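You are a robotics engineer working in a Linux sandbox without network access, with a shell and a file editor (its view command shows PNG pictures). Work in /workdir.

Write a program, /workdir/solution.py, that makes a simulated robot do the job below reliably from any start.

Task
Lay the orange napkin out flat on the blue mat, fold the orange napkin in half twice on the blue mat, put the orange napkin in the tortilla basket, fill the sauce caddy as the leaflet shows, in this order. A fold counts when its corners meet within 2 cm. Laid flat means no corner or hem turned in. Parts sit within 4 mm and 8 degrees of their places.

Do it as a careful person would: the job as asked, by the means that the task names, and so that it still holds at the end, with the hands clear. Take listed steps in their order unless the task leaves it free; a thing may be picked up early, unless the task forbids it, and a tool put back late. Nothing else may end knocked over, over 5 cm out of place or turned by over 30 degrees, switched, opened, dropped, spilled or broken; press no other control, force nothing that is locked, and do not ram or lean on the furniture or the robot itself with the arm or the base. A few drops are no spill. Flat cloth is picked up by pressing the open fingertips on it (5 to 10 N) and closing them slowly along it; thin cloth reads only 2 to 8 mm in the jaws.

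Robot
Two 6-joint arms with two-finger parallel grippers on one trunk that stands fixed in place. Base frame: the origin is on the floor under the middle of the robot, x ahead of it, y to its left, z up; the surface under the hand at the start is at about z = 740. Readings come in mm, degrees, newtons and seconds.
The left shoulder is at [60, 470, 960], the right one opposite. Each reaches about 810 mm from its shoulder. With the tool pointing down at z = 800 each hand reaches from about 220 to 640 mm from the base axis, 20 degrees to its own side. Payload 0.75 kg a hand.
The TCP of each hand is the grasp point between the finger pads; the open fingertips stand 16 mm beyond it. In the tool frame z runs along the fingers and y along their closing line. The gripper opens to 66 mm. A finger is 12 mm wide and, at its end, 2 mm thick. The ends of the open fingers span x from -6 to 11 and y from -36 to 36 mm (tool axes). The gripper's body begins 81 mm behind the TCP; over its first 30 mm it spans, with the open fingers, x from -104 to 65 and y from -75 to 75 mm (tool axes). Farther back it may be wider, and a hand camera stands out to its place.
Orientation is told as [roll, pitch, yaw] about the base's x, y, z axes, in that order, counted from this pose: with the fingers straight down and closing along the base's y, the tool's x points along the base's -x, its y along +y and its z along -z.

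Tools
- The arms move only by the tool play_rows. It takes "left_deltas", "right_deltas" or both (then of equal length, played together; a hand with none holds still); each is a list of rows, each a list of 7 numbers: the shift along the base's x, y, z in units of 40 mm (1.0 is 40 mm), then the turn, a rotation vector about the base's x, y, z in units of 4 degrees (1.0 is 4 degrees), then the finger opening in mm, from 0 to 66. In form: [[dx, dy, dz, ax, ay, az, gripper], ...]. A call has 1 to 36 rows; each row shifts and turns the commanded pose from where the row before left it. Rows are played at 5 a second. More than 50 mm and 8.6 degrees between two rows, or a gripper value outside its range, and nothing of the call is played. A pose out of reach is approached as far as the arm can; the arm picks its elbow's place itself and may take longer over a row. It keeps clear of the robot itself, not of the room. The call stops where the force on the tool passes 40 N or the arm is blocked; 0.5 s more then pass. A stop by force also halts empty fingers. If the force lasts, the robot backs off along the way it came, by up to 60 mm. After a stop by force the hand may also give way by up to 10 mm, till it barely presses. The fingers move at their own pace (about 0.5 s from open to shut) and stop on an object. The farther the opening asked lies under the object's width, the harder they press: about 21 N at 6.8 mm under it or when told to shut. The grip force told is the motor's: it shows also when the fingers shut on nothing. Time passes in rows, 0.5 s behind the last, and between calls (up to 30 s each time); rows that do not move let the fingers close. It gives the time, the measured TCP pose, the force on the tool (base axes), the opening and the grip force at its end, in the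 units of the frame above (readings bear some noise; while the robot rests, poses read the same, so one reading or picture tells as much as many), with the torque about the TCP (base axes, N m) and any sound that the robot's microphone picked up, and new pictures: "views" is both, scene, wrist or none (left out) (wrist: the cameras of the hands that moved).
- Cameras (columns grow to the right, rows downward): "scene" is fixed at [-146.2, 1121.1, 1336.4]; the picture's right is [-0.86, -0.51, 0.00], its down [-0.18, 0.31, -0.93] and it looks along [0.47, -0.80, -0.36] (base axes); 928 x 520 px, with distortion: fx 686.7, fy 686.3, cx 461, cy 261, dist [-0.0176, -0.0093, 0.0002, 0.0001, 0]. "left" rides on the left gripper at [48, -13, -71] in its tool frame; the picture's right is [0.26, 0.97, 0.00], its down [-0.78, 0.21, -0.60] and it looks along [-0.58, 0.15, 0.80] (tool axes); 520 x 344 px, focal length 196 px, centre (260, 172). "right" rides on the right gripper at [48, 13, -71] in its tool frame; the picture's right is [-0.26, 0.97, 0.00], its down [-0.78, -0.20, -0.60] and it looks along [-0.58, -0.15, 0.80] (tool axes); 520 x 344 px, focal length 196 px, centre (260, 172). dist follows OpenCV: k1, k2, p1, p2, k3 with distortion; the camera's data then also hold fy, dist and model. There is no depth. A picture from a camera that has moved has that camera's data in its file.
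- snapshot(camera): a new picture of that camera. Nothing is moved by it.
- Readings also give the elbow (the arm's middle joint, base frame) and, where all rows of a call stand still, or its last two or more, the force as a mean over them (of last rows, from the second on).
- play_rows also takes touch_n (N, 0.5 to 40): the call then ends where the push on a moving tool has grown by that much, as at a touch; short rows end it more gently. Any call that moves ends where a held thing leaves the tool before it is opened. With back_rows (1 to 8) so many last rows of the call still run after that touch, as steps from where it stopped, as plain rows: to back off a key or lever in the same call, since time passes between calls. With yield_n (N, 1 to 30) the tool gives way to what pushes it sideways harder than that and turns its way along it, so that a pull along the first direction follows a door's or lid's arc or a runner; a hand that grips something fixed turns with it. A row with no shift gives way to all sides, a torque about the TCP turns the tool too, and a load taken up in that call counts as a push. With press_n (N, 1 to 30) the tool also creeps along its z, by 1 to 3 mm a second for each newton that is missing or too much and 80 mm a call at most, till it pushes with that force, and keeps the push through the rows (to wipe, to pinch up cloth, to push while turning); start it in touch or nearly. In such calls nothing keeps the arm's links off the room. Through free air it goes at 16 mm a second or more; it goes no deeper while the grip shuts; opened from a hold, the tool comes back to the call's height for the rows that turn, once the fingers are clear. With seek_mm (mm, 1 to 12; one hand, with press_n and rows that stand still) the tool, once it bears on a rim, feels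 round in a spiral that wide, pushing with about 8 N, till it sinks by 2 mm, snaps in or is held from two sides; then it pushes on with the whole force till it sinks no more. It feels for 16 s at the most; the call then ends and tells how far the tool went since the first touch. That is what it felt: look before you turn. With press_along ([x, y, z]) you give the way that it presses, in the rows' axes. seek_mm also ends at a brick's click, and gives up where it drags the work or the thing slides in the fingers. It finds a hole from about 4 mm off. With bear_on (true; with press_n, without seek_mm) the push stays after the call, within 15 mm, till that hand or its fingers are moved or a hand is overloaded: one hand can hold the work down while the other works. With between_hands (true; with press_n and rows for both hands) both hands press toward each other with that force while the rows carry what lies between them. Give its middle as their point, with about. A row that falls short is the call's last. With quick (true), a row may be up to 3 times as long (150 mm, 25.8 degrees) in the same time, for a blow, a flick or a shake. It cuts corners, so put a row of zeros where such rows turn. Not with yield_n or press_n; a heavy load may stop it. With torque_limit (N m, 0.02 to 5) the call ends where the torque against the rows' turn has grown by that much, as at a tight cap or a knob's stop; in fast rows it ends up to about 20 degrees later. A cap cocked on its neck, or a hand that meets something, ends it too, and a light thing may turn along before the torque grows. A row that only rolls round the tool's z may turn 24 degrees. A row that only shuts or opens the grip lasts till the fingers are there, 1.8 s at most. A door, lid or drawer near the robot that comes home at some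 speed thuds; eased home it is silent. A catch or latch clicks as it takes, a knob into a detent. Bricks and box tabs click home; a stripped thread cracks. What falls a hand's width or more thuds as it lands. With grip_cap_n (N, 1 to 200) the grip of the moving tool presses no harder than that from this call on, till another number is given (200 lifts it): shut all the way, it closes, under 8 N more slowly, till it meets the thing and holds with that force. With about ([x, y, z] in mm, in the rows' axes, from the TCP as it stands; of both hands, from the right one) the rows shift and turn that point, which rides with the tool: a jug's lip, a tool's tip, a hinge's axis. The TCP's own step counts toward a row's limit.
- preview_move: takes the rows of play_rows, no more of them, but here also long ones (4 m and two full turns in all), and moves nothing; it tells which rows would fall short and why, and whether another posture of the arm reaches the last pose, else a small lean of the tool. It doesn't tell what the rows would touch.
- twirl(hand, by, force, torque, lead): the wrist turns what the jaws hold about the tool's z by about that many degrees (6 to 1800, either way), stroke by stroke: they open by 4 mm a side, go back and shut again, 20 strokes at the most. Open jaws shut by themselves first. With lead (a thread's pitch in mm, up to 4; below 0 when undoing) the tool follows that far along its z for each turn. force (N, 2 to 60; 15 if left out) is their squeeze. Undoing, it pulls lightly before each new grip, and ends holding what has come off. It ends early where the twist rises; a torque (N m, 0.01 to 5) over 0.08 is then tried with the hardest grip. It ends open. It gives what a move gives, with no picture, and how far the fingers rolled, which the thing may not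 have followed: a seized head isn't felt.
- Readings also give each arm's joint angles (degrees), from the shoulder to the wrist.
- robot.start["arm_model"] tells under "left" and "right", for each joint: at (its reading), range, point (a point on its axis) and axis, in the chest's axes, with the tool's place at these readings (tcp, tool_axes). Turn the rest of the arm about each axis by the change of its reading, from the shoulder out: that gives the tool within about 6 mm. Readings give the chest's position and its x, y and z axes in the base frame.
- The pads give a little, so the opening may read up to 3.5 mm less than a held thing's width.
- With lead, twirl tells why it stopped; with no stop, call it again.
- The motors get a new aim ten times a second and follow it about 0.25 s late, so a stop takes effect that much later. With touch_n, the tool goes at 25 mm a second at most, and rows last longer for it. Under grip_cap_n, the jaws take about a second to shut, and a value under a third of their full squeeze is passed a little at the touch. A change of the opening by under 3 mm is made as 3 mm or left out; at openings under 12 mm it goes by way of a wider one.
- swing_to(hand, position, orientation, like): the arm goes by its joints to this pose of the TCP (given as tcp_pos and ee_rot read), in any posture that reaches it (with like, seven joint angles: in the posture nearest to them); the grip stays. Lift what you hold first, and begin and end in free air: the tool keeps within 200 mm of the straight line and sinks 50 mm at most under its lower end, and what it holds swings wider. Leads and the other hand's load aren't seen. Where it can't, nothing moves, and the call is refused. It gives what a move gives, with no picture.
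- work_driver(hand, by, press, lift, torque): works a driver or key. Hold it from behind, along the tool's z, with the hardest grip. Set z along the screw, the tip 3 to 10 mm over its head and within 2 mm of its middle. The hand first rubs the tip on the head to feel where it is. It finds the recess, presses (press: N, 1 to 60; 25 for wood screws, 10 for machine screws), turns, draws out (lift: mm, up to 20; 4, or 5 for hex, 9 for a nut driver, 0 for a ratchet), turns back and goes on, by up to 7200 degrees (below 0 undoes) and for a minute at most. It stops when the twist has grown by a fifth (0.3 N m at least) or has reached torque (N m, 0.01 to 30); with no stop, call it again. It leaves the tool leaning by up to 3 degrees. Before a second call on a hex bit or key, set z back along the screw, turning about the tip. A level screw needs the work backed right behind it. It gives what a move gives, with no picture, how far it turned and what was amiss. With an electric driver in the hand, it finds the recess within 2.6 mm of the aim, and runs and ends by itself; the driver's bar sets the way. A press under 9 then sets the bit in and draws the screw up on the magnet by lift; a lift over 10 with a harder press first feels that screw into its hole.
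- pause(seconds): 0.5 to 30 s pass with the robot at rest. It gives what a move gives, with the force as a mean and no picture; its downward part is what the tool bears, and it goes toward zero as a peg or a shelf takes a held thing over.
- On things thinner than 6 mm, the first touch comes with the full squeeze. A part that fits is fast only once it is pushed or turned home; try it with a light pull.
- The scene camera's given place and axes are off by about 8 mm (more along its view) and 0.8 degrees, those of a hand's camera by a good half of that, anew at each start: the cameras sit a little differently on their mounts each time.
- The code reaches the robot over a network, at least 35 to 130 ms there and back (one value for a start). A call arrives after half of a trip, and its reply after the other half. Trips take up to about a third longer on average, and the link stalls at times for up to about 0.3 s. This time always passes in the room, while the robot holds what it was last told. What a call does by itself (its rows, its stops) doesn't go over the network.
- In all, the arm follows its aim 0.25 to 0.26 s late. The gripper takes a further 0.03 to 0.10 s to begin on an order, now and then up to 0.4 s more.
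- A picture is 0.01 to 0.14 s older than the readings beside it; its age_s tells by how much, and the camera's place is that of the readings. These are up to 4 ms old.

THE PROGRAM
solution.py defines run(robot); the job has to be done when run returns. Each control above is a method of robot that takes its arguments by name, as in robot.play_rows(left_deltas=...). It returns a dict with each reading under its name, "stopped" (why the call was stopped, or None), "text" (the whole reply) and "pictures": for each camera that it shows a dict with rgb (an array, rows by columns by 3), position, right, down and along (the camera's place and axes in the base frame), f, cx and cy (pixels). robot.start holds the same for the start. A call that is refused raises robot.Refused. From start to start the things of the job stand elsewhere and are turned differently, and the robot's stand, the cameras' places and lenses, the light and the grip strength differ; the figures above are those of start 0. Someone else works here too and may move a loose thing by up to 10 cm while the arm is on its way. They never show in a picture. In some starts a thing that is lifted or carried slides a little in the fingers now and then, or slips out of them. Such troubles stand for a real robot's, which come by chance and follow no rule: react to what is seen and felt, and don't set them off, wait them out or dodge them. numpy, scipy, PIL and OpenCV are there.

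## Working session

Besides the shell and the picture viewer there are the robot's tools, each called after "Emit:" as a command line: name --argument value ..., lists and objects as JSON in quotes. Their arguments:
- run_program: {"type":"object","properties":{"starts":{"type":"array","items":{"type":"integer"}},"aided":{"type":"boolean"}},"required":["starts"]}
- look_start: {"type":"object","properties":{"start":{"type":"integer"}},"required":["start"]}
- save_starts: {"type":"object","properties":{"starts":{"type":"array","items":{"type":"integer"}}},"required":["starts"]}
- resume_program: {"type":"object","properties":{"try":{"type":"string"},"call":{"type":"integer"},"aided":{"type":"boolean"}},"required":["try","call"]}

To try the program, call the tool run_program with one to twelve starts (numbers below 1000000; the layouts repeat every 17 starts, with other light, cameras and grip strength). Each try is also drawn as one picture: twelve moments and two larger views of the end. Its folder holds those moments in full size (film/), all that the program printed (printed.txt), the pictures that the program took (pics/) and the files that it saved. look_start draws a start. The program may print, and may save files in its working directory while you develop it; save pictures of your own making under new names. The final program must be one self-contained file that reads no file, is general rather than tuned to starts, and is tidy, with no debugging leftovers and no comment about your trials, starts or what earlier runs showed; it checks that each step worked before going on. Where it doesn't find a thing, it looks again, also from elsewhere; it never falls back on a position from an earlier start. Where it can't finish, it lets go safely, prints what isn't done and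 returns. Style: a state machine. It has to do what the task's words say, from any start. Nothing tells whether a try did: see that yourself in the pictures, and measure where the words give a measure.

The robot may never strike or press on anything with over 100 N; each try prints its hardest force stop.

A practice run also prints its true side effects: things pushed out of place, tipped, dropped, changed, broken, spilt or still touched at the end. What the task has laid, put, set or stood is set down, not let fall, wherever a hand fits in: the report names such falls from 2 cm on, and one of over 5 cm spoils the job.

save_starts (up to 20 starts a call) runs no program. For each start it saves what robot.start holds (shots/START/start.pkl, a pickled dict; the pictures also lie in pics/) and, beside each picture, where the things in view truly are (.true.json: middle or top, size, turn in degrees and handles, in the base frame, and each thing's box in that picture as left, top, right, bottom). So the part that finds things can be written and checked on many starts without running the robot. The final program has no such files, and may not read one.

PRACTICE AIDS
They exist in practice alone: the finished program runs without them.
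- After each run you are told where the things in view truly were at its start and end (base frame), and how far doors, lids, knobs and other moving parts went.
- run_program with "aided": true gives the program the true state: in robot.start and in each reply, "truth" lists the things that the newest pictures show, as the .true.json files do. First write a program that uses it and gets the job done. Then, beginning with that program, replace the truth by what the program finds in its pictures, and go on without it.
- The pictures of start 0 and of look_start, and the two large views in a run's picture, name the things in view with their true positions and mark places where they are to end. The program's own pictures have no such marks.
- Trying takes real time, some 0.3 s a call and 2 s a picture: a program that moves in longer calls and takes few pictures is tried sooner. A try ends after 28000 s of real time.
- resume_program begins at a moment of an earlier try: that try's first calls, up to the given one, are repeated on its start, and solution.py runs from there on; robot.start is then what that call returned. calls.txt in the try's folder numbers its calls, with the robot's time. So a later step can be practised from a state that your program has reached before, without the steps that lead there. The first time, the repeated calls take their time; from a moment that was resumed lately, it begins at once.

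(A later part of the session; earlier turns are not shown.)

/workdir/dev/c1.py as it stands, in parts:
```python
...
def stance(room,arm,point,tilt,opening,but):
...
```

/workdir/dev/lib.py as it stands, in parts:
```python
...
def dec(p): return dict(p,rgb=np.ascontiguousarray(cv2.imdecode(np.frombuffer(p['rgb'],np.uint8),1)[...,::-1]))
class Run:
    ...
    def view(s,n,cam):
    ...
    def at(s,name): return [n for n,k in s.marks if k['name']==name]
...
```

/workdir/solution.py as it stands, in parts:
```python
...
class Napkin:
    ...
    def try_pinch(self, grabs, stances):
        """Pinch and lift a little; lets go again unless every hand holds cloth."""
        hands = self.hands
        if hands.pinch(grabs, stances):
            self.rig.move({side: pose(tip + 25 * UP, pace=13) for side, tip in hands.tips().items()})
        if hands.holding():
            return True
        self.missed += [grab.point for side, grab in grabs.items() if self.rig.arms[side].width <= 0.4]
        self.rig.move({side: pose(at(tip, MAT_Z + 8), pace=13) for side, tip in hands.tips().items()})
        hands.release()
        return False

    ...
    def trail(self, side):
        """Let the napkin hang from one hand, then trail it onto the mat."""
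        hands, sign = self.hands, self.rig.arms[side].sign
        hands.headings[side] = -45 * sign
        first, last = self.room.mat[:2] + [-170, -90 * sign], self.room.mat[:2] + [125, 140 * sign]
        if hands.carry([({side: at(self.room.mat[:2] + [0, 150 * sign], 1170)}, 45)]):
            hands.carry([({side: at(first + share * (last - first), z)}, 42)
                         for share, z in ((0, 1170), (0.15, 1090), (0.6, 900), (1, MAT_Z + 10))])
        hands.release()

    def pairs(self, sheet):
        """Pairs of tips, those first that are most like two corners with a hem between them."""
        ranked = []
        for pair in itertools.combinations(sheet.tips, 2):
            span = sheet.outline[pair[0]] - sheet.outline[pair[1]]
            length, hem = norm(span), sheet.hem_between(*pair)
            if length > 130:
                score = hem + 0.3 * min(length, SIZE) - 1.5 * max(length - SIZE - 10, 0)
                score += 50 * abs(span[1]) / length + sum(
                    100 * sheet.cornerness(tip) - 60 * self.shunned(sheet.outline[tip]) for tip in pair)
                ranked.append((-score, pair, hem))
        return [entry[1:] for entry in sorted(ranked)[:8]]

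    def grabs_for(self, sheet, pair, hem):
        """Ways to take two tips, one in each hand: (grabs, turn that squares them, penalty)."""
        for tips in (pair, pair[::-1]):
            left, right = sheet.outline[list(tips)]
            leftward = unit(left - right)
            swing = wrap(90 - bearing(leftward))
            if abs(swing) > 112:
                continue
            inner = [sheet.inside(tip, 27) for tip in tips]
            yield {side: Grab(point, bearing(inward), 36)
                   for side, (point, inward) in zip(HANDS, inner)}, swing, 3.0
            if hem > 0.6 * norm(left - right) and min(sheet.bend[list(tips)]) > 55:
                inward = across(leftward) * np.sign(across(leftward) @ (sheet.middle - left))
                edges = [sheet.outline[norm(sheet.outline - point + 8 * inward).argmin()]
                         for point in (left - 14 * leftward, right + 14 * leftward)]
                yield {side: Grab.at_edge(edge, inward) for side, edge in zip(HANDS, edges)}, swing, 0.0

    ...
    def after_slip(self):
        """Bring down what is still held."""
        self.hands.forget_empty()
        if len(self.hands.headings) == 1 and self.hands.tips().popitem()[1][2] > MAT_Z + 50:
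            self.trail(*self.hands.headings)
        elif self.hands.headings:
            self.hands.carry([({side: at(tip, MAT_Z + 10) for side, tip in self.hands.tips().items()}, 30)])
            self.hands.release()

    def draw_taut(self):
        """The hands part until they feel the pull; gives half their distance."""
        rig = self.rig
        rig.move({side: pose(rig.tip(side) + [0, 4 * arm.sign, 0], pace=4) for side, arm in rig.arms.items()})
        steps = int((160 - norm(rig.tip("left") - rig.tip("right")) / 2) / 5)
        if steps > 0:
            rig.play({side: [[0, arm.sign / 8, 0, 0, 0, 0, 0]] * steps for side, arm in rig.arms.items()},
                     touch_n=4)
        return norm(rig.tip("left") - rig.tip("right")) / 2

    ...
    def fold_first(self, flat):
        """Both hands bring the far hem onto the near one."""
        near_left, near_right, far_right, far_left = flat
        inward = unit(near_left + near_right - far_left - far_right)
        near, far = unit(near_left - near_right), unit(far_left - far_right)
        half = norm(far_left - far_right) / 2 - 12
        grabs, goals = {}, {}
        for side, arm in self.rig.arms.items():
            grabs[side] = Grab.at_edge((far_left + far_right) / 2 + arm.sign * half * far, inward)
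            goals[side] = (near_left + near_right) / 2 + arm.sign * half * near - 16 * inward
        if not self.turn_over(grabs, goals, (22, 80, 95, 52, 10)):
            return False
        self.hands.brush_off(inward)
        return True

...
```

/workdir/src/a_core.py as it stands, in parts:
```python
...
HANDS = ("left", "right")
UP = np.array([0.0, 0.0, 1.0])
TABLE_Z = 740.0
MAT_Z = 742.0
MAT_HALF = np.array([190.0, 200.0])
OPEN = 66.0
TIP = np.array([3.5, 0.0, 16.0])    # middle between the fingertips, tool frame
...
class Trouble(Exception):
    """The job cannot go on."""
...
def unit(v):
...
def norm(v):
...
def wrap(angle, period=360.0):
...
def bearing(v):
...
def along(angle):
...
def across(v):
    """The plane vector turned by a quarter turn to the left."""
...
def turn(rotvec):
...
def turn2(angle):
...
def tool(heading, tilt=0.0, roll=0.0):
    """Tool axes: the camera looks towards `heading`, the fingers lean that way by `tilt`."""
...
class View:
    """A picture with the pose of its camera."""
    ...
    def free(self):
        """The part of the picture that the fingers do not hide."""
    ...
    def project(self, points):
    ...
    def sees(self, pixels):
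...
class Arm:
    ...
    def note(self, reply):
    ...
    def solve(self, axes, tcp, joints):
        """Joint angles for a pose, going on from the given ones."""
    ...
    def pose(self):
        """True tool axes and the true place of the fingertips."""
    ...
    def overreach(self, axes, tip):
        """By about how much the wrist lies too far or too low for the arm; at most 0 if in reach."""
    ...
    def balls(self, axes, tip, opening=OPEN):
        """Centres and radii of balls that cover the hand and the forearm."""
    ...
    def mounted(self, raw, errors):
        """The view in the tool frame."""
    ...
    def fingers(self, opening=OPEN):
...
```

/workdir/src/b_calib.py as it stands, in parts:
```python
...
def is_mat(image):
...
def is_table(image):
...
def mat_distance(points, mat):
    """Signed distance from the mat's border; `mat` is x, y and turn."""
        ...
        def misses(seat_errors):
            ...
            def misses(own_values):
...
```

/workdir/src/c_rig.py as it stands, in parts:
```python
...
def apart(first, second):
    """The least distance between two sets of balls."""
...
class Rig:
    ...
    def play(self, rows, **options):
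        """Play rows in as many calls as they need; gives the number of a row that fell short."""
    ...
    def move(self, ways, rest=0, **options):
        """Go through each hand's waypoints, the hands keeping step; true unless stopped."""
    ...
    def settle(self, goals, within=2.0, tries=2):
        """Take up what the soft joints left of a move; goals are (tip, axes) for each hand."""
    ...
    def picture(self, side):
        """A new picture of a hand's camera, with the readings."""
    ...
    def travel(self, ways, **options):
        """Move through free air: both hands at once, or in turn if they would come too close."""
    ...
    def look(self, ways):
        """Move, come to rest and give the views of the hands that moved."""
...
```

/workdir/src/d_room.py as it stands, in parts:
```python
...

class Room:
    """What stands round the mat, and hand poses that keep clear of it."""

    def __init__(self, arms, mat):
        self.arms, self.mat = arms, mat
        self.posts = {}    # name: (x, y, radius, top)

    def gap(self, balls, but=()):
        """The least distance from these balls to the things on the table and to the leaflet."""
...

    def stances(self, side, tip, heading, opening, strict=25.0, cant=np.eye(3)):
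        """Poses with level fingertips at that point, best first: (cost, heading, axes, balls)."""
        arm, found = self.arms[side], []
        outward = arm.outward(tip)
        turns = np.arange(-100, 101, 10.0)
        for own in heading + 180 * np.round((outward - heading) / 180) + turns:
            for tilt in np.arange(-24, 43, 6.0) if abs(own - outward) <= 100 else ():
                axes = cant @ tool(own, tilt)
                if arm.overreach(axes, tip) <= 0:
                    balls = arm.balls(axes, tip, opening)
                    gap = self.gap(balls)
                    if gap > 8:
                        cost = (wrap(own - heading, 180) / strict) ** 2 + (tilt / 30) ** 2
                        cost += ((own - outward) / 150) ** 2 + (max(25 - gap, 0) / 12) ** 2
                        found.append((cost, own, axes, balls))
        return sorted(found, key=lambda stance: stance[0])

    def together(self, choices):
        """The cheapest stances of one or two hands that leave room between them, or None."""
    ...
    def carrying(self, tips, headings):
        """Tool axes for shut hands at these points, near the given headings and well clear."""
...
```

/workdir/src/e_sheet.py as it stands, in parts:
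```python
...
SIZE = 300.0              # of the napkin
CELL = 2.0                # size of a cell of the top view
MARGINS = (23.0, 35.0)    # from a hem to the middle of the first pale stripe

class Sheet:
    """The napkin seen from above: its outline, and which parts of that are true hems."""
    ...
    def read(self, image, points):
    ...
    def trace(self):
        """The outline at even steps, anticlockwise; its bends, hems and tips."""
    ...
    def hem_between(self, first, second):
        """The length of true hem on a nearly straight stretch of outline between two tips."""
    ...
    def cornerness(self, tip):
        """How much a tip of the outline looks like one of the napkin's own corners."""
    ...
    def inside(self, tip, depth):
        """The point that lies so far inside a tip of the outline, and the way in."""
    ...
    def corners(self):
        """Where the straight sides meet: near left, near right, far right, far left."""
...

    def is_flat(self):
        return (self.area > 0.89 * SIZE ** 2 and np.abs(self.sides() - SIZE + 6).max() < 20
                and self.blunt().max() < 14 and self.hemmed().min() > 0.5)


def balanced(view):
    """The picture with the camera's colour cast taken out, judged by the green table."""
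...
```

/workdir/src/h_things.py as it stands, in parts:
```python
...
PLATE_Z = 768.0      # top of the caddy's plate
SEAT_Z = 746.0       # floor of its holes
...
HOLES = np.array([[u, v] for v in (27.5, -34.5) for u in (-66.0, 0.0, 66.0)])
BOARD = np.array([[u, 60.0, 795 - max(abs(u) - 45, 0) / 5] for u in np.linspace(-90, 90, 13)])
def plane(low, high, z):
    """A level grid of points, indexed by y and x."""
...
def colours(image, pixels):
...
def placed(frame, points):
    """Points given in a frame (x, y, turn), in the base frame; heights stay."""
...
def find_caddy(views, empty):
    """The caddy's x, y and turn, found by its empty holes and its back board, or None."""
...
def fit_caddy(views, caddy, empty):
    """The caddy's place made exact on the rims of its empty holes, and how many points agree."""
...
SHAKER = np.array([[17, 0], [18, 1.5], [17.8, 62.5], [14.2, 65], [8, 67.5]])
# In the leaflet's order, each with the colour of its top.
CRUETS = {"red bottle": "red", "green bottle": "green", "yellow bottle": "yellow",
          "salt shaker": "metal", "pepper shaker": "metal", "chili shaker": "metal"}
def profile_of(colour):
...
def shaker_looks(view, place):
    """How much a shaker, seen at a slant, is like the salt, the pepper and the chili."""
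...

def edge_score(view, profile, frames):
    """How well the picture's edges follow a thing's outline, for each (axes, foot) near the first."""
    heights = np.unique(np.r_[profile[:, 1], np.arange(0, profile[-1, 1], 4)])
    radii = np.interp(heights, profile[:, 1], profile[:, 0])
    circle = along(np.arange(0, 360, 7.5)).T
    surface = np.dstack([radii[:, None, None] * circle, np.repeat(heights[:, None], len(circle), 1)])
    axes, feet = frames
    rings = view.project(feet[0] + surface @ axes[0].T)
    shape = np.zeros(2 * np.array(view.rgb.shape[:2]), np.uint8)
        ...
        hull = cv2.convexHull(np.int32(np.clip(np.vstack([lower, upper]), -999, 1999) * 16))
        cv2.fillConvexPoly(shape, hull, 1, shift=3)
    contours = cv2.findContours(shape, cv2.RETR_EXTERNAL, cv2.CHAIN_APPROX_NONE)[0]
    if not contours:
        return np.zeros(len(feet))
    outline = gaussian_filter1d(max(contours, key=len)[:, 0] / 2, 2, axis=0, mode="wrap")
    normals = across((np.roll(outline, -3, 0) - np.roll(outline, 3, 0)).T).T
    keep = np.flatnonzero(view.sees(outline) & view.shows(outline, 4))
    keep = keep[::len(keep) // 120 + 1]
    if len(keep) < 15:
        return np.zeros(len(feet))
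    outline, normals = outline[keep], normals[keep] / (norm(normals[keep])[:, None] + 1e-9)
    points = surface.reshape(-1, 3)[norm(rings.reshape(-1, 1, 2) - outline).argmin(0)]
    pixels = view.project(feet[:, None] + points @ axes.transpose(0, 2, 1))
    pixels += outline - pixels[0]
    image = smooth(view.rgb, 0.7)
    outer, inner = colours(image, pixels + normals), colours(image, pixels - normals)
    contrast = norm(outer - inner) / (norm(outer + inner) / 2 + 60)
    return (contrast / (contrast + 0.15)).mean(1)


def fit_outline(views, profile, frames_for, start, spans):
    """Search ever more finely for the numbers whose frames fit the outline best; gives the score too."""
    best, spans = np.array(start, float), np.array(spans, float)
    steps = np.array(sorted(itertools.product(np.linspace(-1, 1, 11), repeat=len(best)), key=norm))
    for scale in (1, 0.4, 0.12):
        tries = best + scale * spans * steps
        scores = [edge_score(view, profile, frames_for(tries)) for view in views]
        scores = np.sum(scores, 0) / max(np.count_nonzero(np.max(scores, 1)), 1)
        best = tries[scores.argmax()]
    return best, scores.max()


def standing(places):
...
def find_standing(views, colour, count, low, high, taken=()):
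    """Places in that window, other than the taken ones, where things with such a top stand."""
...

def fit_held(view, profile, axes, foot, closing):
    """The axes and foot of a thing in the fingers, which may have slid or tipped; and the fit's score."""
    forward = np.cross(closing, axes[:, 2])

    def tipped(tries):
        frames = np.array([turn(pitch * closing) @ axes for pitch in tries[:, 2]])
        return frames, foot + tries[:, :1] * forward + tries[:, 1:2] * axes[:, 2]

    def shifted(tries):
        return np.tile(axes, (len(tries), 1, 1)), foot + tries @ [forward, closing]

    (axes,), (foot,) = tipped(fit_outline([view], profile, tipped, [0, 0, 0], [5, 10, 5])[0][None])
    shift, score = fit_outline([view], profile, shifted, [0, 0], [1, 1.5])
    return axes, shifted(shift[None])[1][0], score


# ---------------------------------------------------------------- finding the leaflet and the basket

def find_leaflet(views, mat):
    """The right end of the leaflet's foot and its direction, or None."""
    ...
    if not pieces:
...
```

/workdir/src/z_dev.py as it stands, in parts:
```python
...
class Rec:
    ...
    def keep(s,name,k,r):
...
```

View /workdir/tmp/a.png

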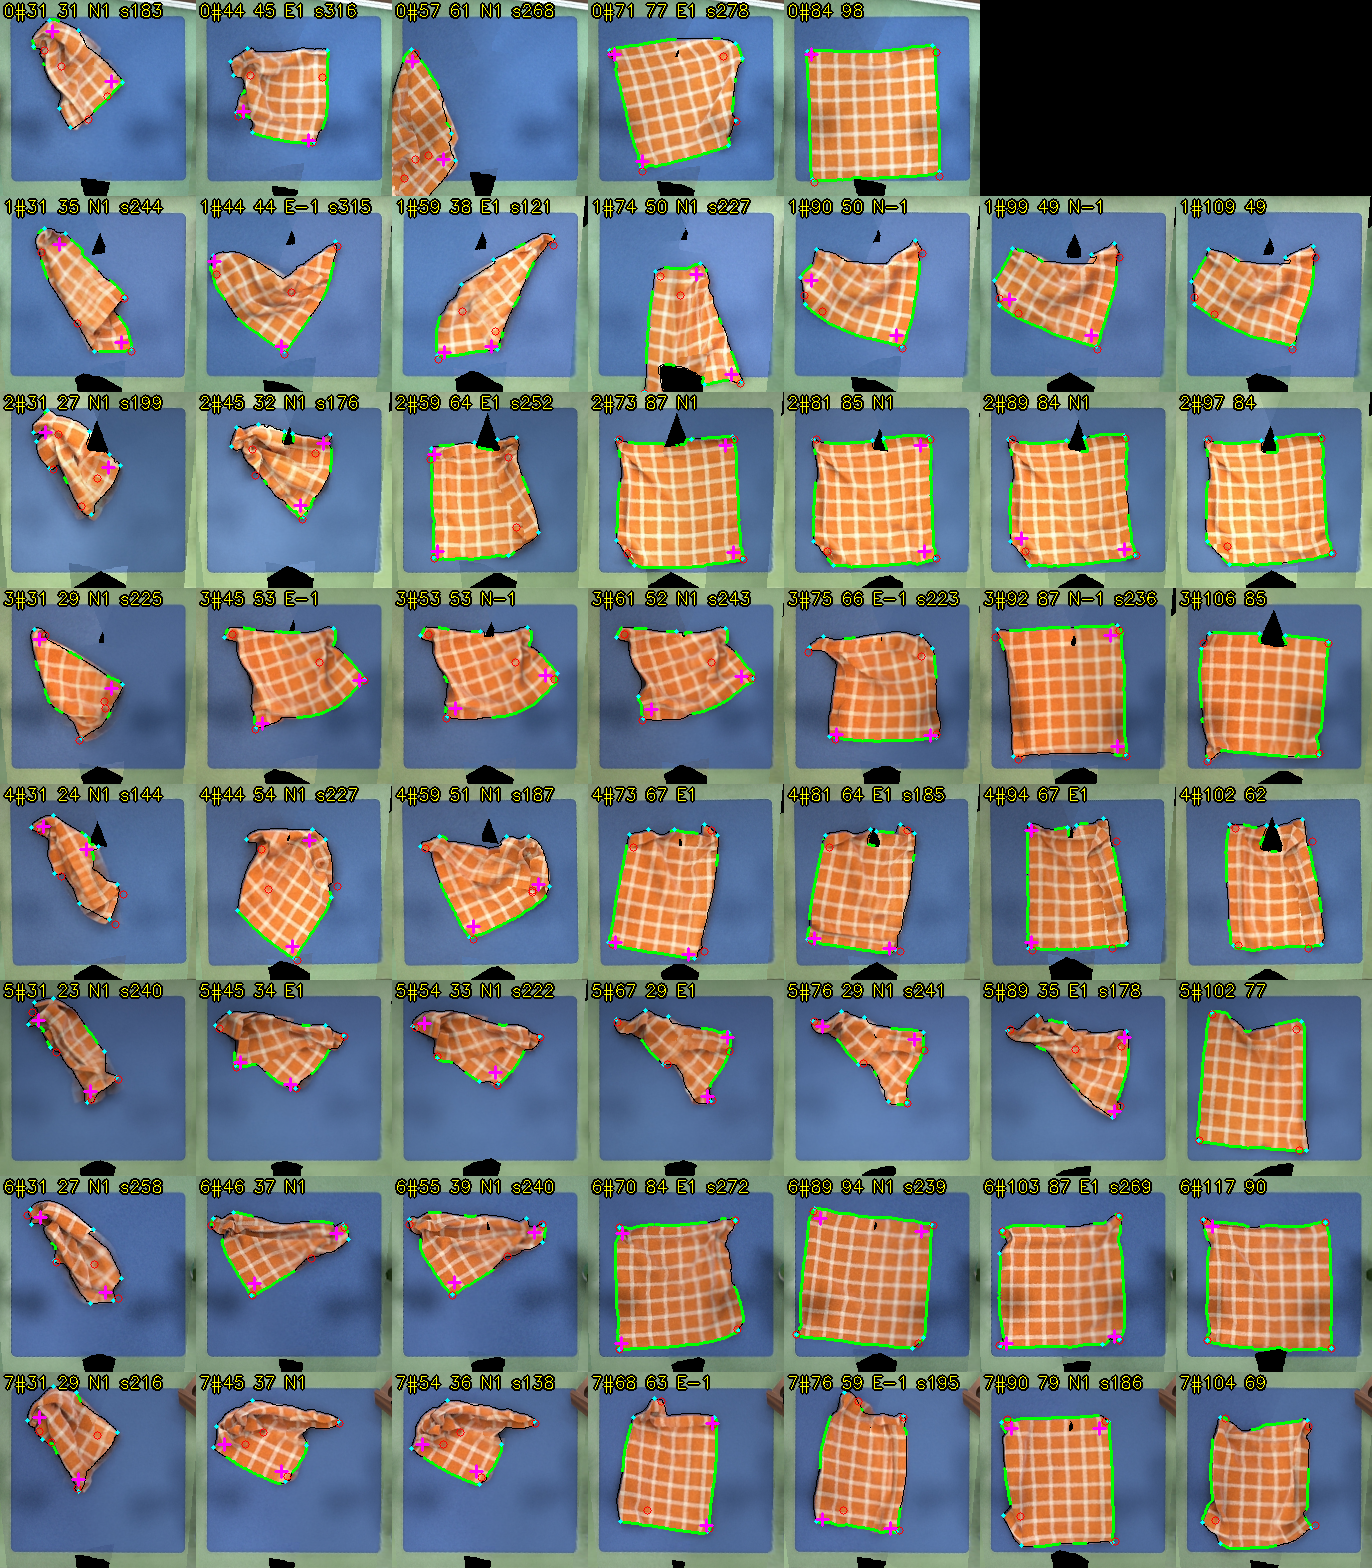

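```bash
cd /workdir && python3 - <<'E'
s=open('src/h_things.py').read()
s=s.replace("def edge_score(view, profile, frames):","def edge_score(view, profile, frames, below=np.inf):")
s=s.replace('''    pixels = view.project(feet[:, None] + points @''','''    points, outline, normals = (part[points[:, 2] <= below] for part in (points, outline, normals))
    pixels = view.project(feet[:, None] + points @''')
s=s.replace("return (contrast / (contrast + 0.15)).mean(1)","return (contrast / (contrast + 0.15)).sum(1) / max(len(points), 1)")
s=s.replace("keep = keep[::len(keep) // 120 + 1]","keep = keep[::len(keep) // 200 + 1]")
s=s.replace("def fit_outline(views, profile, frames_for, start, spans):","def fit_outline(views, profile, frames_for, start, spans, below=np.inf):").replace("edge_score(view, profile, frames_for(tries)) for","edge_score(view, profile, frames_for(tries), below) for")
open('src/h_things.py','w').write(s)
E
cat > /tmp/t.py <<'E'
exec(open('dev/lib.py').read())
E={}
for s in (0,1,4,6,7):
    R=Run(f'024_start{s}')
    for i,((n,k),name) in enumerate(zip([m for m in R.marks if m[1]['name']=='pre'],CRUETS)):
        if len(R.at('low'))<=i: continue
        prof=profile_of(CRUETS[name]); g=fit_outline([R.view(R.at('at')[i],'right')],prof,standing,k['_xy'],[7,7])[0]
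        A,tip=R.poses[R.at('shut')[i]]['right']; ft=A.T@(at(g,740)-tip); ft[1]=0
        n2=R.at('low')[i]; A2,tip2=R.poses[n2]['right']; v2=R.view(n2,'right'); foot=tip2+A2@ft; hd=turn2(-bearing(-A2[:,0]))
        cad=[k for n,k in R.marks if k['name']=='caddy'][0]['c']; c2,nn=fit_caddy([v2],cad,list(range(i,6))); lo=[k for n,k in R.marks if k['name']=='low'][i]; h=placed(c2,HOLES[i])+lo['true']
        E.setdefault('kin',[]).append(hd@(foot[:2]-h))
        for b in (12,30,50):
            f,sc=fit_outline([v2],prof,lambda T:(np.tile(A2@A.T,(len(T),1,1)),np.c_[T,np.full(len(T),foot[2])]),foot[:2],[3.5,3.5],b); E.setdefault(b,[]).append(hd@(f-h))
for k,e in E.items(): e=np.array(e); print(k,np.median(e,0),np.median(np.abs(e-np.median(e,0)),0),e.T)
# survey poses
R=Run('018_start1'); raws={h:dec(R.raws[R.at('look')[0]-(h=='left'),h]) for h in HANDS}; res=[]
for h in HANDS: R.arms[h].errors=np.zeros(15)
def vw(h,tip,ax):
    a=R.arms[h]; l=a.mounted(raws[h],a.errors); v=View(raws[h],ax@l.axes,tip-ax@TIP+ax@l.position); v.fingers=l.project(a.fingers()); return v
for mat in ((435,-25),(485,-75)):
  G=plane((mat[0]-200,mat[1]-200),(mat[0]+200,mat[1]+250),742)[::4,::4]; res=[]
  for dx,dy,z,hd,t in itertools.product((-110,-80,-50,-20),(150,175,200),(1000,1040),(70,85,100),(-16,-8,0)):
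    W=[];B=[]
    for h,sg in (('left',1),('right',-1)):
        tip=np.array([mat[0]+dx,mat[1]+30+sg*dy,z],float); ax=tool(-hd*sg,t); a=R.arms[h]
        if a.overreach(ax,tip)>0: break
        v=vw(h,tip,ax); p=v.project(G); W.append(v.sees(p)*np.sqrt(np.abs(np.cross(v.project(G+[1,0,0])-p,v.project(G+[0,1,0])-p)))); B.append(a.balls(ax,tip))
    else:
        w=np.max(W,0); g=apart(*B)
        if g>30: res.append((round((w>0).mean(),3),np.percentile(w[w>0],10).round(2),dx,dy,z,hd,t,round(g)))
  print(mat,*[tuple(map(float,r)) for r in sorted(res,reverse=True)[:5]],sep='\n')
E
python3 /tmp/t.py 2>&1 | grep -v -i "deprec\|np.cross"
```

```text
kin [ 0.7 -0. ] [1.2 0.6] [[ 0.7  1.4  1.   1.2 -1.7  6.  -0.6 -0.6 -0.7 -0.4 -1.5 -0.4  1.9  3.5  1.6]
 [-0.3 -0.3  0.5 -0.5 -2.   1.8  0.2  1.   0.1 -2.9 -2.3 -2.1 -0.   0.8  0.5]]
12 [-0.4 -0.1] [0.9 0.9] [[-0.4  0.9  0.3  1.8  0.1  4.6 -1.7 -1.3 -1.3 -0.6 -1.7 -0.8  0.8  0.3 -1.7]
 [-1.6 -0.6  1.1  0.4 -1.5  2.   0.2  0.8 -0.1 -2.1 -1.2 -1.5 -0.1  0.3  0.4]]
30 [-0.4 -0.1] [0.9 0.8] [[-0.4  0.9  0.3  1.9  0.1  4.5 -1.7 -1.3 -1.3 -0.5 -1.7 -0.7  0.8  0.4 -1.7]
 [-1.2 -0.6  1.1  0.4 -1.5  1.9  0.3  0.7 -0.1 -2.1 -1.2 -1.6 -0.2  0.3  0.2]]
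50 [-0.3 -0.2] [1.1 0.9] [[-0.3  0.8  0.2  1.7 -0.   4.6 -1.7 -1.2 -1.4 -0.6 -1.7 -0.9  0.8  0.3 -1.6]
 [-1.  -0.6  0.9  0.3 -1.5  1.9  0.5  0.7 -0.2 -2.2 -1.1 -1.7 -0.3 -0.1  0.1]]
(435, -25)
(1.0, 0.45, -80.0, 150.0, 1040.0, 100.0, 0.0, 62.0)
(1.0, 0.45, -110.0, 150.0, 1040.0, 100.0, 0.0, 62.0)
(0.992, 0.48, -80.0, 150.0, 1000.0, 100.0, 0.0, 62.0)
(0.992, 0.48, -110.0, 150.0, 1000.0, 100.0, 0.0, 62.0)
(0.992, 0.33, -110.0, 200.0, 1040.0, 85.0, -16.0, 117.0)
(485, -75)
(1.0, 0.45, -80.0, 150.0, 1040.0, 100.0, 0.0, 62.0)
(1.0, 0.45, -110.0, 150.0, 1040.0, 100.0, 0.0, 62.0)
(0.992, 0.48, -80.0, 150.0, 1000.0, 100.0, 0.0, 62.0)
(0.992, 0.48, -110.0, 150.0, 1000.0, 100.0, 0.0, 62.0)
(0.992, 0.33, -110.0, 200.0, 1040.0, 85.0, -16.0, 117.0)
```

```bash
cd /workdir && mkdir -p old && cp -r src old/src_v1 && python3 - <<'E'
s=open('src/d_room.py').read()
a=s.index("class Room:"); b=s.index("    def stances(")
s=s[:a]+'''LEAFLET_WIDTH, LEAFLET_TOP, LEAFLET_SLOPE = 440.0, 1010.0, 0.33


class Room:
    """What stands round the mat, and hand poses that keep clear of it."""

    def __init__(self, arms, mat):
        self.arms, self.mat = arms, mat
        self.leaflet = mat[:2] + [MAT_HALF[0] + 5, -LEAFLET_WIDTH / 2], along(90)
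        self.posts = {}    # for each thing, rows of x, y, radius and top that cover it

    def gap(self, balls, but=None):
        """The least distance from these balls to the things on the table and to the leaflet."""
        centres, radii = balls
        end, direction = self.leaflet
        beside, before = ((centres[:, :2] - end) @ np.c_[direction, across(direction)]).T
        height = centres[:, 2]
        gaps = np.max([0.95 * (before + LEAFLET_SLOPE * (height - TABLE_Z)), height - LEAFLET_TOP,
                       -beside - 20, beside - LEAFLET_WIDTH], 0)
        posts = np.vstack([rows for name, rows in self.posts.items() if name != but] + [np.zeros((1, 4))])
        beside = np.maximum(norm(centres[:, None, :2] - posts[:, :2]) - posts[:, 2], 0)
        above = np.maximum(height[:, None] - posts[:, 3], 0)
        return (np.minimum(gaps, np.hypot(beside, above).min(1)) - radii).min()

    def astride(self, side, point, tilt, opening, name):
        """The best (cost, heading) for tilted fingers on both sides of an upright thing."""
        arm, best = self.arms[side], (np.inf, 0.0)
        outward = arm.outward(point)
        for heading in outward + np.arange(-140, 141, 10.0):
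            axes = tool(heading, tilt)
            tip = point + 12 * axes[:, 2]
            if max(arm.overreach(axes, tip), arm.overreach(axes, tip + 45 * UP)) < -4:
                balls = arm.balls(axes, tip, opening)
                gap = self.gap(balls, but=name)
                bend = np.degrees(np.arccos(unit(balls[0][-8] - balls[0][-1]) @ axes[:, 2]))
                cost = (max(20 - gap, 0) / 6) ** 2 + ((heading - outward) / 70) ** 2
                cost += (max(35 - bend, 0) / 10) ** 2 + (max(bend - 105, 0) / 5) ** 2
                best = min(best, (cost if gap > -2 else np.inf, heading))
        return best

'''+s[b:]
open('src/d_room.py','w').write(s)

s=open('src/e_sheet.py').read()
s=s.replace('''MARGINS = (23.0, 35.0) ''','''PITCH = 40.0              # of the pale stripes
MARGINS = (23.0, 35.0) ''')
s=s.replace('''    def is_flat(self):''','''    def share(self, point, first, second, reach=14.0):
        """The share of cloth in the small square that these two directions span from a point."""
        steps = np.linspace(0, reach, 6)
        return self.read(self.mask, point + steps[:, None, None] * first + steps[:, None] * second).mean()

    def outer_corner(self, guess, first, second):
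        """The outline's corner near a guess, or None; `first` and `second` lead into the cloth."""
        steps, corner = np.arange(-30, 31, 1.0), guess
        for normal, tangent in ((first, second), (second, first)) * 2:
            lines = corner + np.arange(10, 42, 4.0)[:, None, None] * tangent + steps[:, None] * normal
            cloth = self.read(self.mask, lines) > 0.5
            good = cloth.any(1) & ~cloth[:, 0] & (self.read(self.known, lines).min(1) > 0.5)
            if good.sum() < 4:
                return None
            corner = corner + (np.median(steps[cloth.argmax(1)][good]) - 0.5) * normal
        return corner

    def top_corner(self, guess, first, second, margins):
        """The top layer's corner near a guess, told by the stripes that run beside its two hems."""
        pale = np.where(cv2.erode(self.mask, np.ones((3, 3))) > 0, self.pale, np.median(self.pale[self.mask > 0]))
        offsets, slopes = np.arange(-PITCH / 2, PITCH / 2, 0.5), np.arange(-0.2, 0.21, 0.02)
        run, lines = np.arange(14, 95, 4.0), []
        for normal, tangent, margin in zip((first, second), (second, first), margins):
            depth = margin + offsets[:, None, None] + slopes[:, None] * (run - 50)
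            score = sum(weight * self.read(pale, guess + (depth + stripe)[..., None] * normal
                                           + run[:, None] * tangent).mean(-1)
                        for stripe, weight in ((0, 1), (PITCH, 0.6)))
            score = gaussian_filter(score, (3, 1), mode=("wrap", "nearest"))
            row, column = np.unravel_index(score.argmax(), score.shape)
            lines.append((offsets[row], slopes[column]))
        (offset_a, slope_a), (offset_b, slope_b) = lines
        depths = np.linalg.solve([[1, -slope_a], [-slope_b, 1]], [offset_a - 50 * slope_a, offset_b - 50 * slope_b])
        return guess + depths @ [first, second]

    def margins(self):
        """Of a spread napkin: how far the first stripes lie from the near, far, left and right hem."""
        near_left, near_right, far_right, far_left = self.corners
        axes = np.array([unit(far_left + far_right - near_left - near_right),
                         unit(near_right + far_right - near_left - far_left)])
        shift = sum(axes @ (self.top_corner(corner, *axes * np.c_[signs], [np.mean(MARGINS)] * 2) - corner)
                    for corner, signs in zip(self.corners, ([1, 1], [1, -1], [-1, -1], [-1, 1])))
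        (near, far), (left, right) = (MARGINS[::-1] if part > 0 else MARGINS for part in shift)
        return {"near": near, "far": far, "left": left, "right": right}

    def is_flat(self):''')
open('src/e_sheet.py','w').write(s)

s=open('src/h_things.py').read()
a=s.index("def fit_held"); b=s.index("\n\n# ---------------------------------------------------------------- finding the leaflet")
s=s[:a]+'''def find_slide(view, profile, axes, foot, closing):
    """How a thing in the fingers differs from this frame: the foot's shift and the turn about `closing`."""
    ways = np.array([np.cross(closing, axes[:, 2]), axes[:, 2]])

    def frames(tries):
        turns = np.array([turn(pitch * closing) for pitch in tries[:, 2]])
        pivot = foot + GRIP_HEIGHT * axes[:, 2]
        return turns @ axes, pivot + tries[:, :2] @ ways + turns @ (foot - pivot)

    best = fit_outline([view], profile, frames, [0, 0, 0], [6, 14, 14])[0]
    return frames(best[None])[1][0] - foot, best[2]
'''+s[b:]
s=s.replace('''# In the leaflet's order, each''','''GRIP_HEIGHT = 58.0
# In the leaflet's order, each''')
s+='''

def find_basket(views):
    """The basket's x, y and turn, by the square of straw that it makes on the table; or None."""
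    grid = plane((130, 90), (800, 620), BASKET_TOP)[::2, ::2]
    votes, seen = np.zeros((2,) + grid.shape[:2])
    for view in views:
        pixels = view.project(grid)
        colour = colours(balanced(view), pixels)
        red, green, blue = np.moveaxis(colour, -1, 0)
        straw = (green - blue > 0.45 * (red - blue)) & (green > 1.15 * blue) & (red > 1.05 * green)
        votes += view.sees(pixels) * (1.0 * straw - (is_table(colour) | is_mat(colour)))
        seen += view.sees(pixels)
    votes, found = np.float32(votes / np.maximum(seen, 1)), []
    steps = 2 * CELL * np.arange(-48, 49)
    for angle in np.arange(-45, 45, 3.0):
        beyond = np.abs(np.dstack(np.meshgrid(steps, steps)) @ turn2(angle)).max(-1) - BASKET_HALF
        kernel = np.float32((beyond < 0) * (0.25 + (beyond > -20)) - (np.abs(beyond - 10) < 10))
        score = cv2.filter2D(votes, -1, kernel / np.abs(kernel).sum(), borderType=cv2.BORDER_CONSTANT)
        best = np.unravel_index(score.argmax(), score.shape)
        found.append((score[best], *grid[best][:2], angle))
    return np.array(max(found)[1:]) if max(found)[0] > 0.45 else None
'''
s=s.replace('''def find_leaflet''','''BASKET_HALF, BASKET_FLOOR, BASKET_TOP = 110.0, 745.0, 775.0


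def find_leaflet''')
open('src/h_things.py','w').write(s)
E
cat > src/f_cloth.py <<'E'


# ---------------------------------------------------------------- handling cloth

CREEP = 3.0          # a hand slides so far outward as it starts to press
DROP_HEIGHT = 26.0   # a pinched hem that is let go from this height unrolls and falls flat
HELD = 0.4           # the least opening that tells of cloth in the jaws


class Grab:
    """Where and how a hand pinches cloth; `inward` leads from there into the cloth."""

    def __init__(self, point, inward, opening, heading=None, strict=35.0):
        self.point, self.inward, self.opening, self.strict = np.asarray(point), inward, opening, strict
        self.heading = bearing(inward) if heading is None else heading
        self.cant, self.by_edge, self.still = np.eye(3), False, False

    @classmethod
    def at_edge(cls, edge, inward, reach, still=True, roll=4.0):
        """One finger beside the cloth pushes its edge up against the other, `reach` inside it.

        The outer finger is rolled lower; with `still`, the inner one does not drag the cloth.
        """
        opening = reach + 11
        grab = cls(edge + (reach - opening / 2) * inward, inward, opening, bearing(inward) + 90, 8.0)
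        grab.cant, grab.by_edge, grab.still = turn(roll * at(-across(inward), 0)), True, still
        return grab

    def widen(self):
        self.point, self.opening = self.point + 4 * self.inward, min(self.opening + 12, OPEN)

    def closing(self, shares, follow=True):
        """Rows that close the fingers by these shares of their opening, in an unbroken motion."""
        way = self.inward * self.opening / 80 * (self.still and follow)
        rows = np.array([[*way * (before - share), 0, 0, 0, 0, self.opening * share]
                         for before, share in zip([shares[0], *shares], shares)])
        rows[:, 0] += 0.004 * (-1) ** np.arange(len(rows))
        return rows


class Hands:
    """Pinching, carrying and laying down cloth with one hand or both."""

    def __init__(self, rig, room):
        self.rig, self.room = rig, room
        self.headings = {}    # of the hands that hold cloth

    def tips(self):
        return {side: self.rig.tip(side) for side in self.headings}

    def survey(self):
        """Both hands rise over the mat; gives their views."""
        x, y = self.room.mat[:2]
        return self.rig.look({
            side: [self.raised(side), pose([x - 85, y + 30 + 150 * arm.sign, 1035], tool(-100 * arm.sign), OPEN)]
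            for side, arm in self.rig.arms.items()})

    def raised(self, side, z=890.0):
        """A waypoint straight over the hand."""
        tip = self.rig.tip(side)
        return pose() if tip[2] > z - 15 else pose(at(tip, z))

    def parked(self, side):
        """The way of an idle hand to where it hinders nothing."""
        sign = self.rig.arms[side].sign
        return [self.raised(side), pose([340, 330 * sign, 1010], tool(-65 * sign, 5), OPEN)]

    def approach(self, goals, grips):
        """Bring hands to just over their (tip, axes) goals, an idle one out of the way."""
        ways = {side: self.parked(side) for side in HANDS}
        for side, (tip, axes) in goals.items():
            ways[side] = [self.raised(side), pose(at(tip, 885), axes, grips[side]),
                          pose(tip + 45 * UP, axes), pose(tip + 18 * UP, pace=20)]
        self.rig.travel(ways)

    def plan(self, grabs):
        """Stances for {hand: Grab}, or None if there are none."""
        return self.room.together({
            side: self.room.stances(side, at(grab.point, MAT_Z), grab.heading, grab.opening, grab.strict,
                                    grab.cant)
            for side, grab in grabs.items()})

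    def pinch(self, grabs, stances):
        """Press the open fingertips on the cloth and close them; a hand that gets none tries again."""
        rig = self.rig

        def goal(side):
            outward = along(rig.arms[side].outward(grabs[side].point))
            return at(grabs[side].point - CREEP * outward, MAT_Z), stances[side][2]

        self.approach({side: goal(side) for side in grabs}, {side: grabs[side].opening for side in grabs})
        empty = list(grabs)
        for attempt in range(2):
            if attempt:
                for side in empty:
                    grabs[side].widen()
                rig.move({side: [pose(at(rig.tip(side), MAT_Z + 20), pace=12),
                                 pose(goal(side)[0] + 20 * UP, grip=grabs[side].opening), pose()] for side in empty})
            rig.move({side: pose(goal(side)[0] + 5 * UP, goal(side)[1], pace=7) for side in empty})
            self.squeeze({side: grabs[side] for side in empty})
            note('pinch', **{s[0]: (round(rig.arms[s].width, 1), round(grabs[s].opening), 'SE'[1 - grabs[s].still] if grabs[s].by_edge else 'N') for s in empty}, _tips={s: rig.tip(s) for s in empty})  # dev
            empty = [side for side in empty if rig.arms[side].width <= HELD]
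            if not empty:
                break
        self.headings = {side: stances[side][1] for side in grabs}
        return not empty

    def squeeze(self, grabs):
        """Close the fingers slowly while they press, and go on pressing until they bite."""
        rig, shares = self.rig, [1] * 6 + list(np.linspace(1, 0, 7)) + [0, 0]
        for attempt in range(5):
            rig.play({side: grab.closing(shares, not attempt) for side, grab in grabs.items()},
                     press_n=7, press_along=[0, 0, -1])
            if min(rig.reply[side + "_finger_force"] for side in grabs) > 14:
                break
            widest = max(rig.arms[side].width / grab.opening for side, grab in grabs.items())
            shares = list(np.arange(min(widest, 1), 0.25, -0.2)) + [0, 0, 0]

    def holding(self):
        return all(self.rig.arms[side].width > HELD for side in self.headings)

    def forget_empty(self):
        """Hands that have lost the cloth move out of the way."""
        for side in list(self.headings):
            if self.rig.arms[side].width <= HELD:
                del self.headings[side]
                self.rig.move({side: self.parked(side)})

    def carry(self, path, **options):
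        """Take the held cloth through ({hand: point}, pace) waypoints; true if it is still held."""
        ways = {side: [] for side in self.headings}
        for tips, pace in path:
            axes = self.room.carrying(tips, self.headings)
            for side in ways:
                ways[side].append(pose(tips[side], axes[side], pace=pace))
        return self.rig.move(ways, **options) and self.holding()

    def shake(self, step, times=2):
        swings = [0.5] + [-1, 1] * times
        swings[-1] = 0.5
        rows = [[*np.multiply(step, swing) / 40, 0, 0, 0, 0] for swing in swings] + [[0] * 7] * 2
        self.rig.play({side: rows for side in self.headings}, quick=True)

    def release(self, opening=60.0):
        """Open where the hands are, then draw them up."""
        if self.headings:
            self.rig.move({side: [pose(grip=opening), pose(), pose(), pose(), pose(tip + 45 * UP, pace=15)]
                           for side, tip in self.tips().items()})
        self.headings = {}

    def nudge(self, jobs):
        """Press shut fingers lightly on the top layer and draw it along; jobs are {hand: (point, shift)}."""
        rig = self.rig
        stances = self.plan({side: Grab(point, across(unit(shift)), 0, strict=90)
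                             for side, (point, shift) in jobs.items()})
        if stances is None:
            return
        goals = {side: (at(point, MAT_Z), stances[side][2]) for side, (point, _) in jobs.items()}
        self.approach(goals, dict.fromkeys(jobs, 0))
        rig.move({side: pose(tip + 8 * UP, axes, pace=7) for side, (tip, axes) in goals.items()})
        press = dict(press_n=2.5, press_along=[0, 0, -1])
        rig.play({side: [[0.004 * (-1) ** row, 0, 0, 0, 0, 0, 0] for row in range(5)] for side in jobs}, **press)
        ends = {side: rig.tip(side)[:2] + shift for side, (_, shift) in jobs.items()}
        for _ in range(4):
            rests = {side: end - rig.tip(side)[:2] for side, end in ends.items()}
            if max(map(norm, rests.values())) < 1.5:
                break
            rig.play({side: [[*rest / 160, 0, 0, 0, 0, 0]] * 4 for side, rest in rests.items()}, **press)
        rig.move({side: pose(rig.tip(side) + 45 * UP, pace=15) for side in jobs})
        note('nudged', **{s[0]: np.round(jobs[s][1]).tolist() for s in jobs})  # dev
E
cat > src/g_napkin.py <<'E'


# ---------------------------------------------------------------- spreading the napkin

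class Spreader:
    """Lays the napkin out by lifting it at two tips, again and again, until these are two corners."""

    def __init__(self, hands):
        self.hands, self.rig, self.room = hands, hands.rig, hands.room
        self.home = self.room.mat[:2] + [-25, 36]    # the middle of the spread napkin
        self.shuns = []                              # points where taking hold led nowhere

    def shunned(self, point):
        return sum(norm(point - other) < 35 for other in self.shuns[-4:])

    def well_placed(self, sheet):
        near_left, near_right, far_right, far_left = sheet.corners
        skew = bearing(far_left + far_right - near_left - near_right)
        return (abs(skew) < 12 and np.all(np.abs(sheet.corners.mean(0) - self.home) < [35, 25])
                and mat_distance(sheet.corners, self.room.mat).max() < 2)

    def take(self, grabs, stances):
        """Pinch and lift a little; lets go again unless every hand holds cloth."""
        hands = self.hands
        if hands.pinch(grabs, stances):
            self.rig.move({side: pose(tip + 25 * UP, pace=13) for side, tip in hands.tips().items()})
        if hands.holding():
            self.shuns.clear()
            return True
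        note('untaken')  # dev
        self.shuns += [grab.point for side, grab in grabs.items() if self.rig.arms[side].width <= HELD]
        self.rig.move({side: pose(at(tip, MAT_Z + 12), pace=13) for side, tip in hands.tips().items()})
        hands.release(45)
        return False

    def draw_out(self, sheet, depth=26.0):
        """Lift the napkin by one tip and draw it out across the mat; false if no tip is in reach."""
        order = sorted(sheet.tips, key=lambda tip: 70 * self.shunned(sheet.inside(tip, depth)[0])
                       - norm(sheet.outline[tip] - sheet.middle) - 80 * sheet.cornerness(tip))
        spots = [sheet.inside(tip, depth) for tip in order] + [(sheet.middle, along(0))]
        for point, inward in spots:
            for side in HANDS[::1 if point[1] > self.room.mat[1] - 20 else -1]:
                grabs = {side: Grab(point, inward, 46, strict=45)}
                stances = self.hands.plan(grabs)
                if stances:
                    note('one', side=side, xy=point)  # dev
                    if self.take(grabs, stances):
                        self.hands.carry([({side: at(self.rig.tip(side), 900)}, 45)])
                        self.trail(side)
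                    return True
        return False

    def trail(self, side):
        """Let the napkin hang from one hand, then trail it onto the mat."""
        hands, sign = self.hands, self.rig.arms[side].sign
        hands.headings[side] = -45 * sign
        first, last = self.room.mat[:2] + [-170, -90 * sign], self.room.mat[:2] + [125, 140 * sign]
        if hands.carry([({side: at(self.room.mat[:2] + [0, 150 * sign], 1170)}, 45)]):
            hands.carry([({side: at(first + share * (last - first), z)}, 42)
                         for share, z in ((0, 1170), (0.15, 1090), (0.6, 900), (1, MAT_Z + 14))])
        hands.release(50)

    def pairs(self, sheet):
        """Pairs of tips, those first that are most like two corners with a hem between them."""
        ranked = []
        for pair in itertools.combinations(sheet.tips, 2):
            span = sheet.outline[pair[0]] - sheet.outline[pair[1]]
            length, hem = norm(span), sheet.hem_between(*pair)
            if length > 150:
                score = hem + 0.4 * min(length, SIZE) - 1.5 * max(length - SIZE - 10, 0)
                score += 30 * abs(span[1]) / length - 80 * (length < 250 and sheet.area > 0.58 * SIZE ** 2)
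                score += sum(100 * sheet.cornerness(tip) - 60 * self.shunned(sheet.outline[tip]) for tip in pair)
                ranked.append((-score, pair, hem))
        return [entry[1:] for entry in sorted(ranked)[:8]]

    @staticmethod
    def grabs_for(sheet, pair, hem):
        """Ways to take two tips, one in each hand: (grabs, turn that squares them, penalty)."""
        for tips in (pair, pair[::-1]):
            left, right = sheet.outline[list(tips)]
            leftward = unit(left - right)
            swing = wrap(90 - bearing(leftward))
            if abs(swing) > 112:
                continue
            yield {side: Grab(*sheet.inside(tip, 25), 46) for side, tip in zip(HANDS, tips)}, swing, 4.0
            if hem > 0.6 * norm(left - right) and min(sheet.bend[list(tips)]) > 55:
                inward = across(leftward) * np.sign(across(leftward) @ (sheet.middle - left))
                edges = [sheet.outline[norm(sheet.outline - point + 8 * inward).argmin()]
                         for point in (left - 12 * leftward, right + 12 * leftward)]
                yield {side: Grab.at_edge(edge, inward, 27, still=False)
                       for side, edge in zip(HANDS, edges)}, swing, 0.0

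    def spread(self, sheet):
        """Take two tips, let the napkin hang taut between them and lay it out; false if none will do."""
        for pair, hem in self.pairs(sheet):
            options = []
            for grabs, swing, penalty in self.grabs_for(sheet, pair, hem):
                stances = self.hands.plan(grabs)
                if stances:
                    cost = sum(stance[0] for stance in stances.values()) + (swing / 70) ** 2 + penalty
                    options.append((cost, grabs, stances, swing))
            if options:
                _, grabs, stances, swing = min(options, key=lambda option: option[0])
                note('two', a=grabs['left'].point, b=grabs['right'].point, hem=hem, psi=swing, edge=grabs['left'].by_edge, way=1)  # dev
                if self.take(grabs, stances):
                    self.lay_out(swing, grabs["left"].by_edge)
                return True
        return False

    def lay_out(self, swing, by_edge):
        """Hang the napkin squarely in front of the robot and trail it onto the mat."""
        rig, hands = self.rig, self.hands
        tips, widest = hands.tips(), (135 if by_edge else 131)
        half = min(norm(tips["left"] - tips["right"]) / 2, widest) - 8

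        def both(x, z):
            return {side: at(self.home + [x, arm.sign * half], z) for side, arm in rig.arms.items()}

        held = hands.carry([({side: at(tip, 860) for side, tip in tips.items()}, 45)])
        for side in HANDS:
            hands.headings[side] += swing
        if held and hands.carry([(both(-100, 1110), 45)]):
            half = self.draw_taut(widest) - 2
            note('taut', span=2 * half + 4)  # dev
            if OPT['shake']:  # dev
                hands.shake([0, 0, 60])  # dev
            end = SIZE / 2 - 28
            if hands.holding() and hands.carry(
                    [(both(end - 400, 1110), 45), (both(end - 205, 932), 40), (both(end - 40, 790), 40),
                     (both(end, MAT_Z + (DROP_HEIGHT if by_edge else 18)), 20)]):
                hands.release()
                return
        self.after_slip()

    def draw_taut(self, widest):
        """The hands part until they feel the pull; gives half their distance."""
        rig = self.rig
        rig.move({side: pose(rig.tip(side) + [0, 3 * arm.sign, 0], pace=4) for side, arm in rig.arms.items()})
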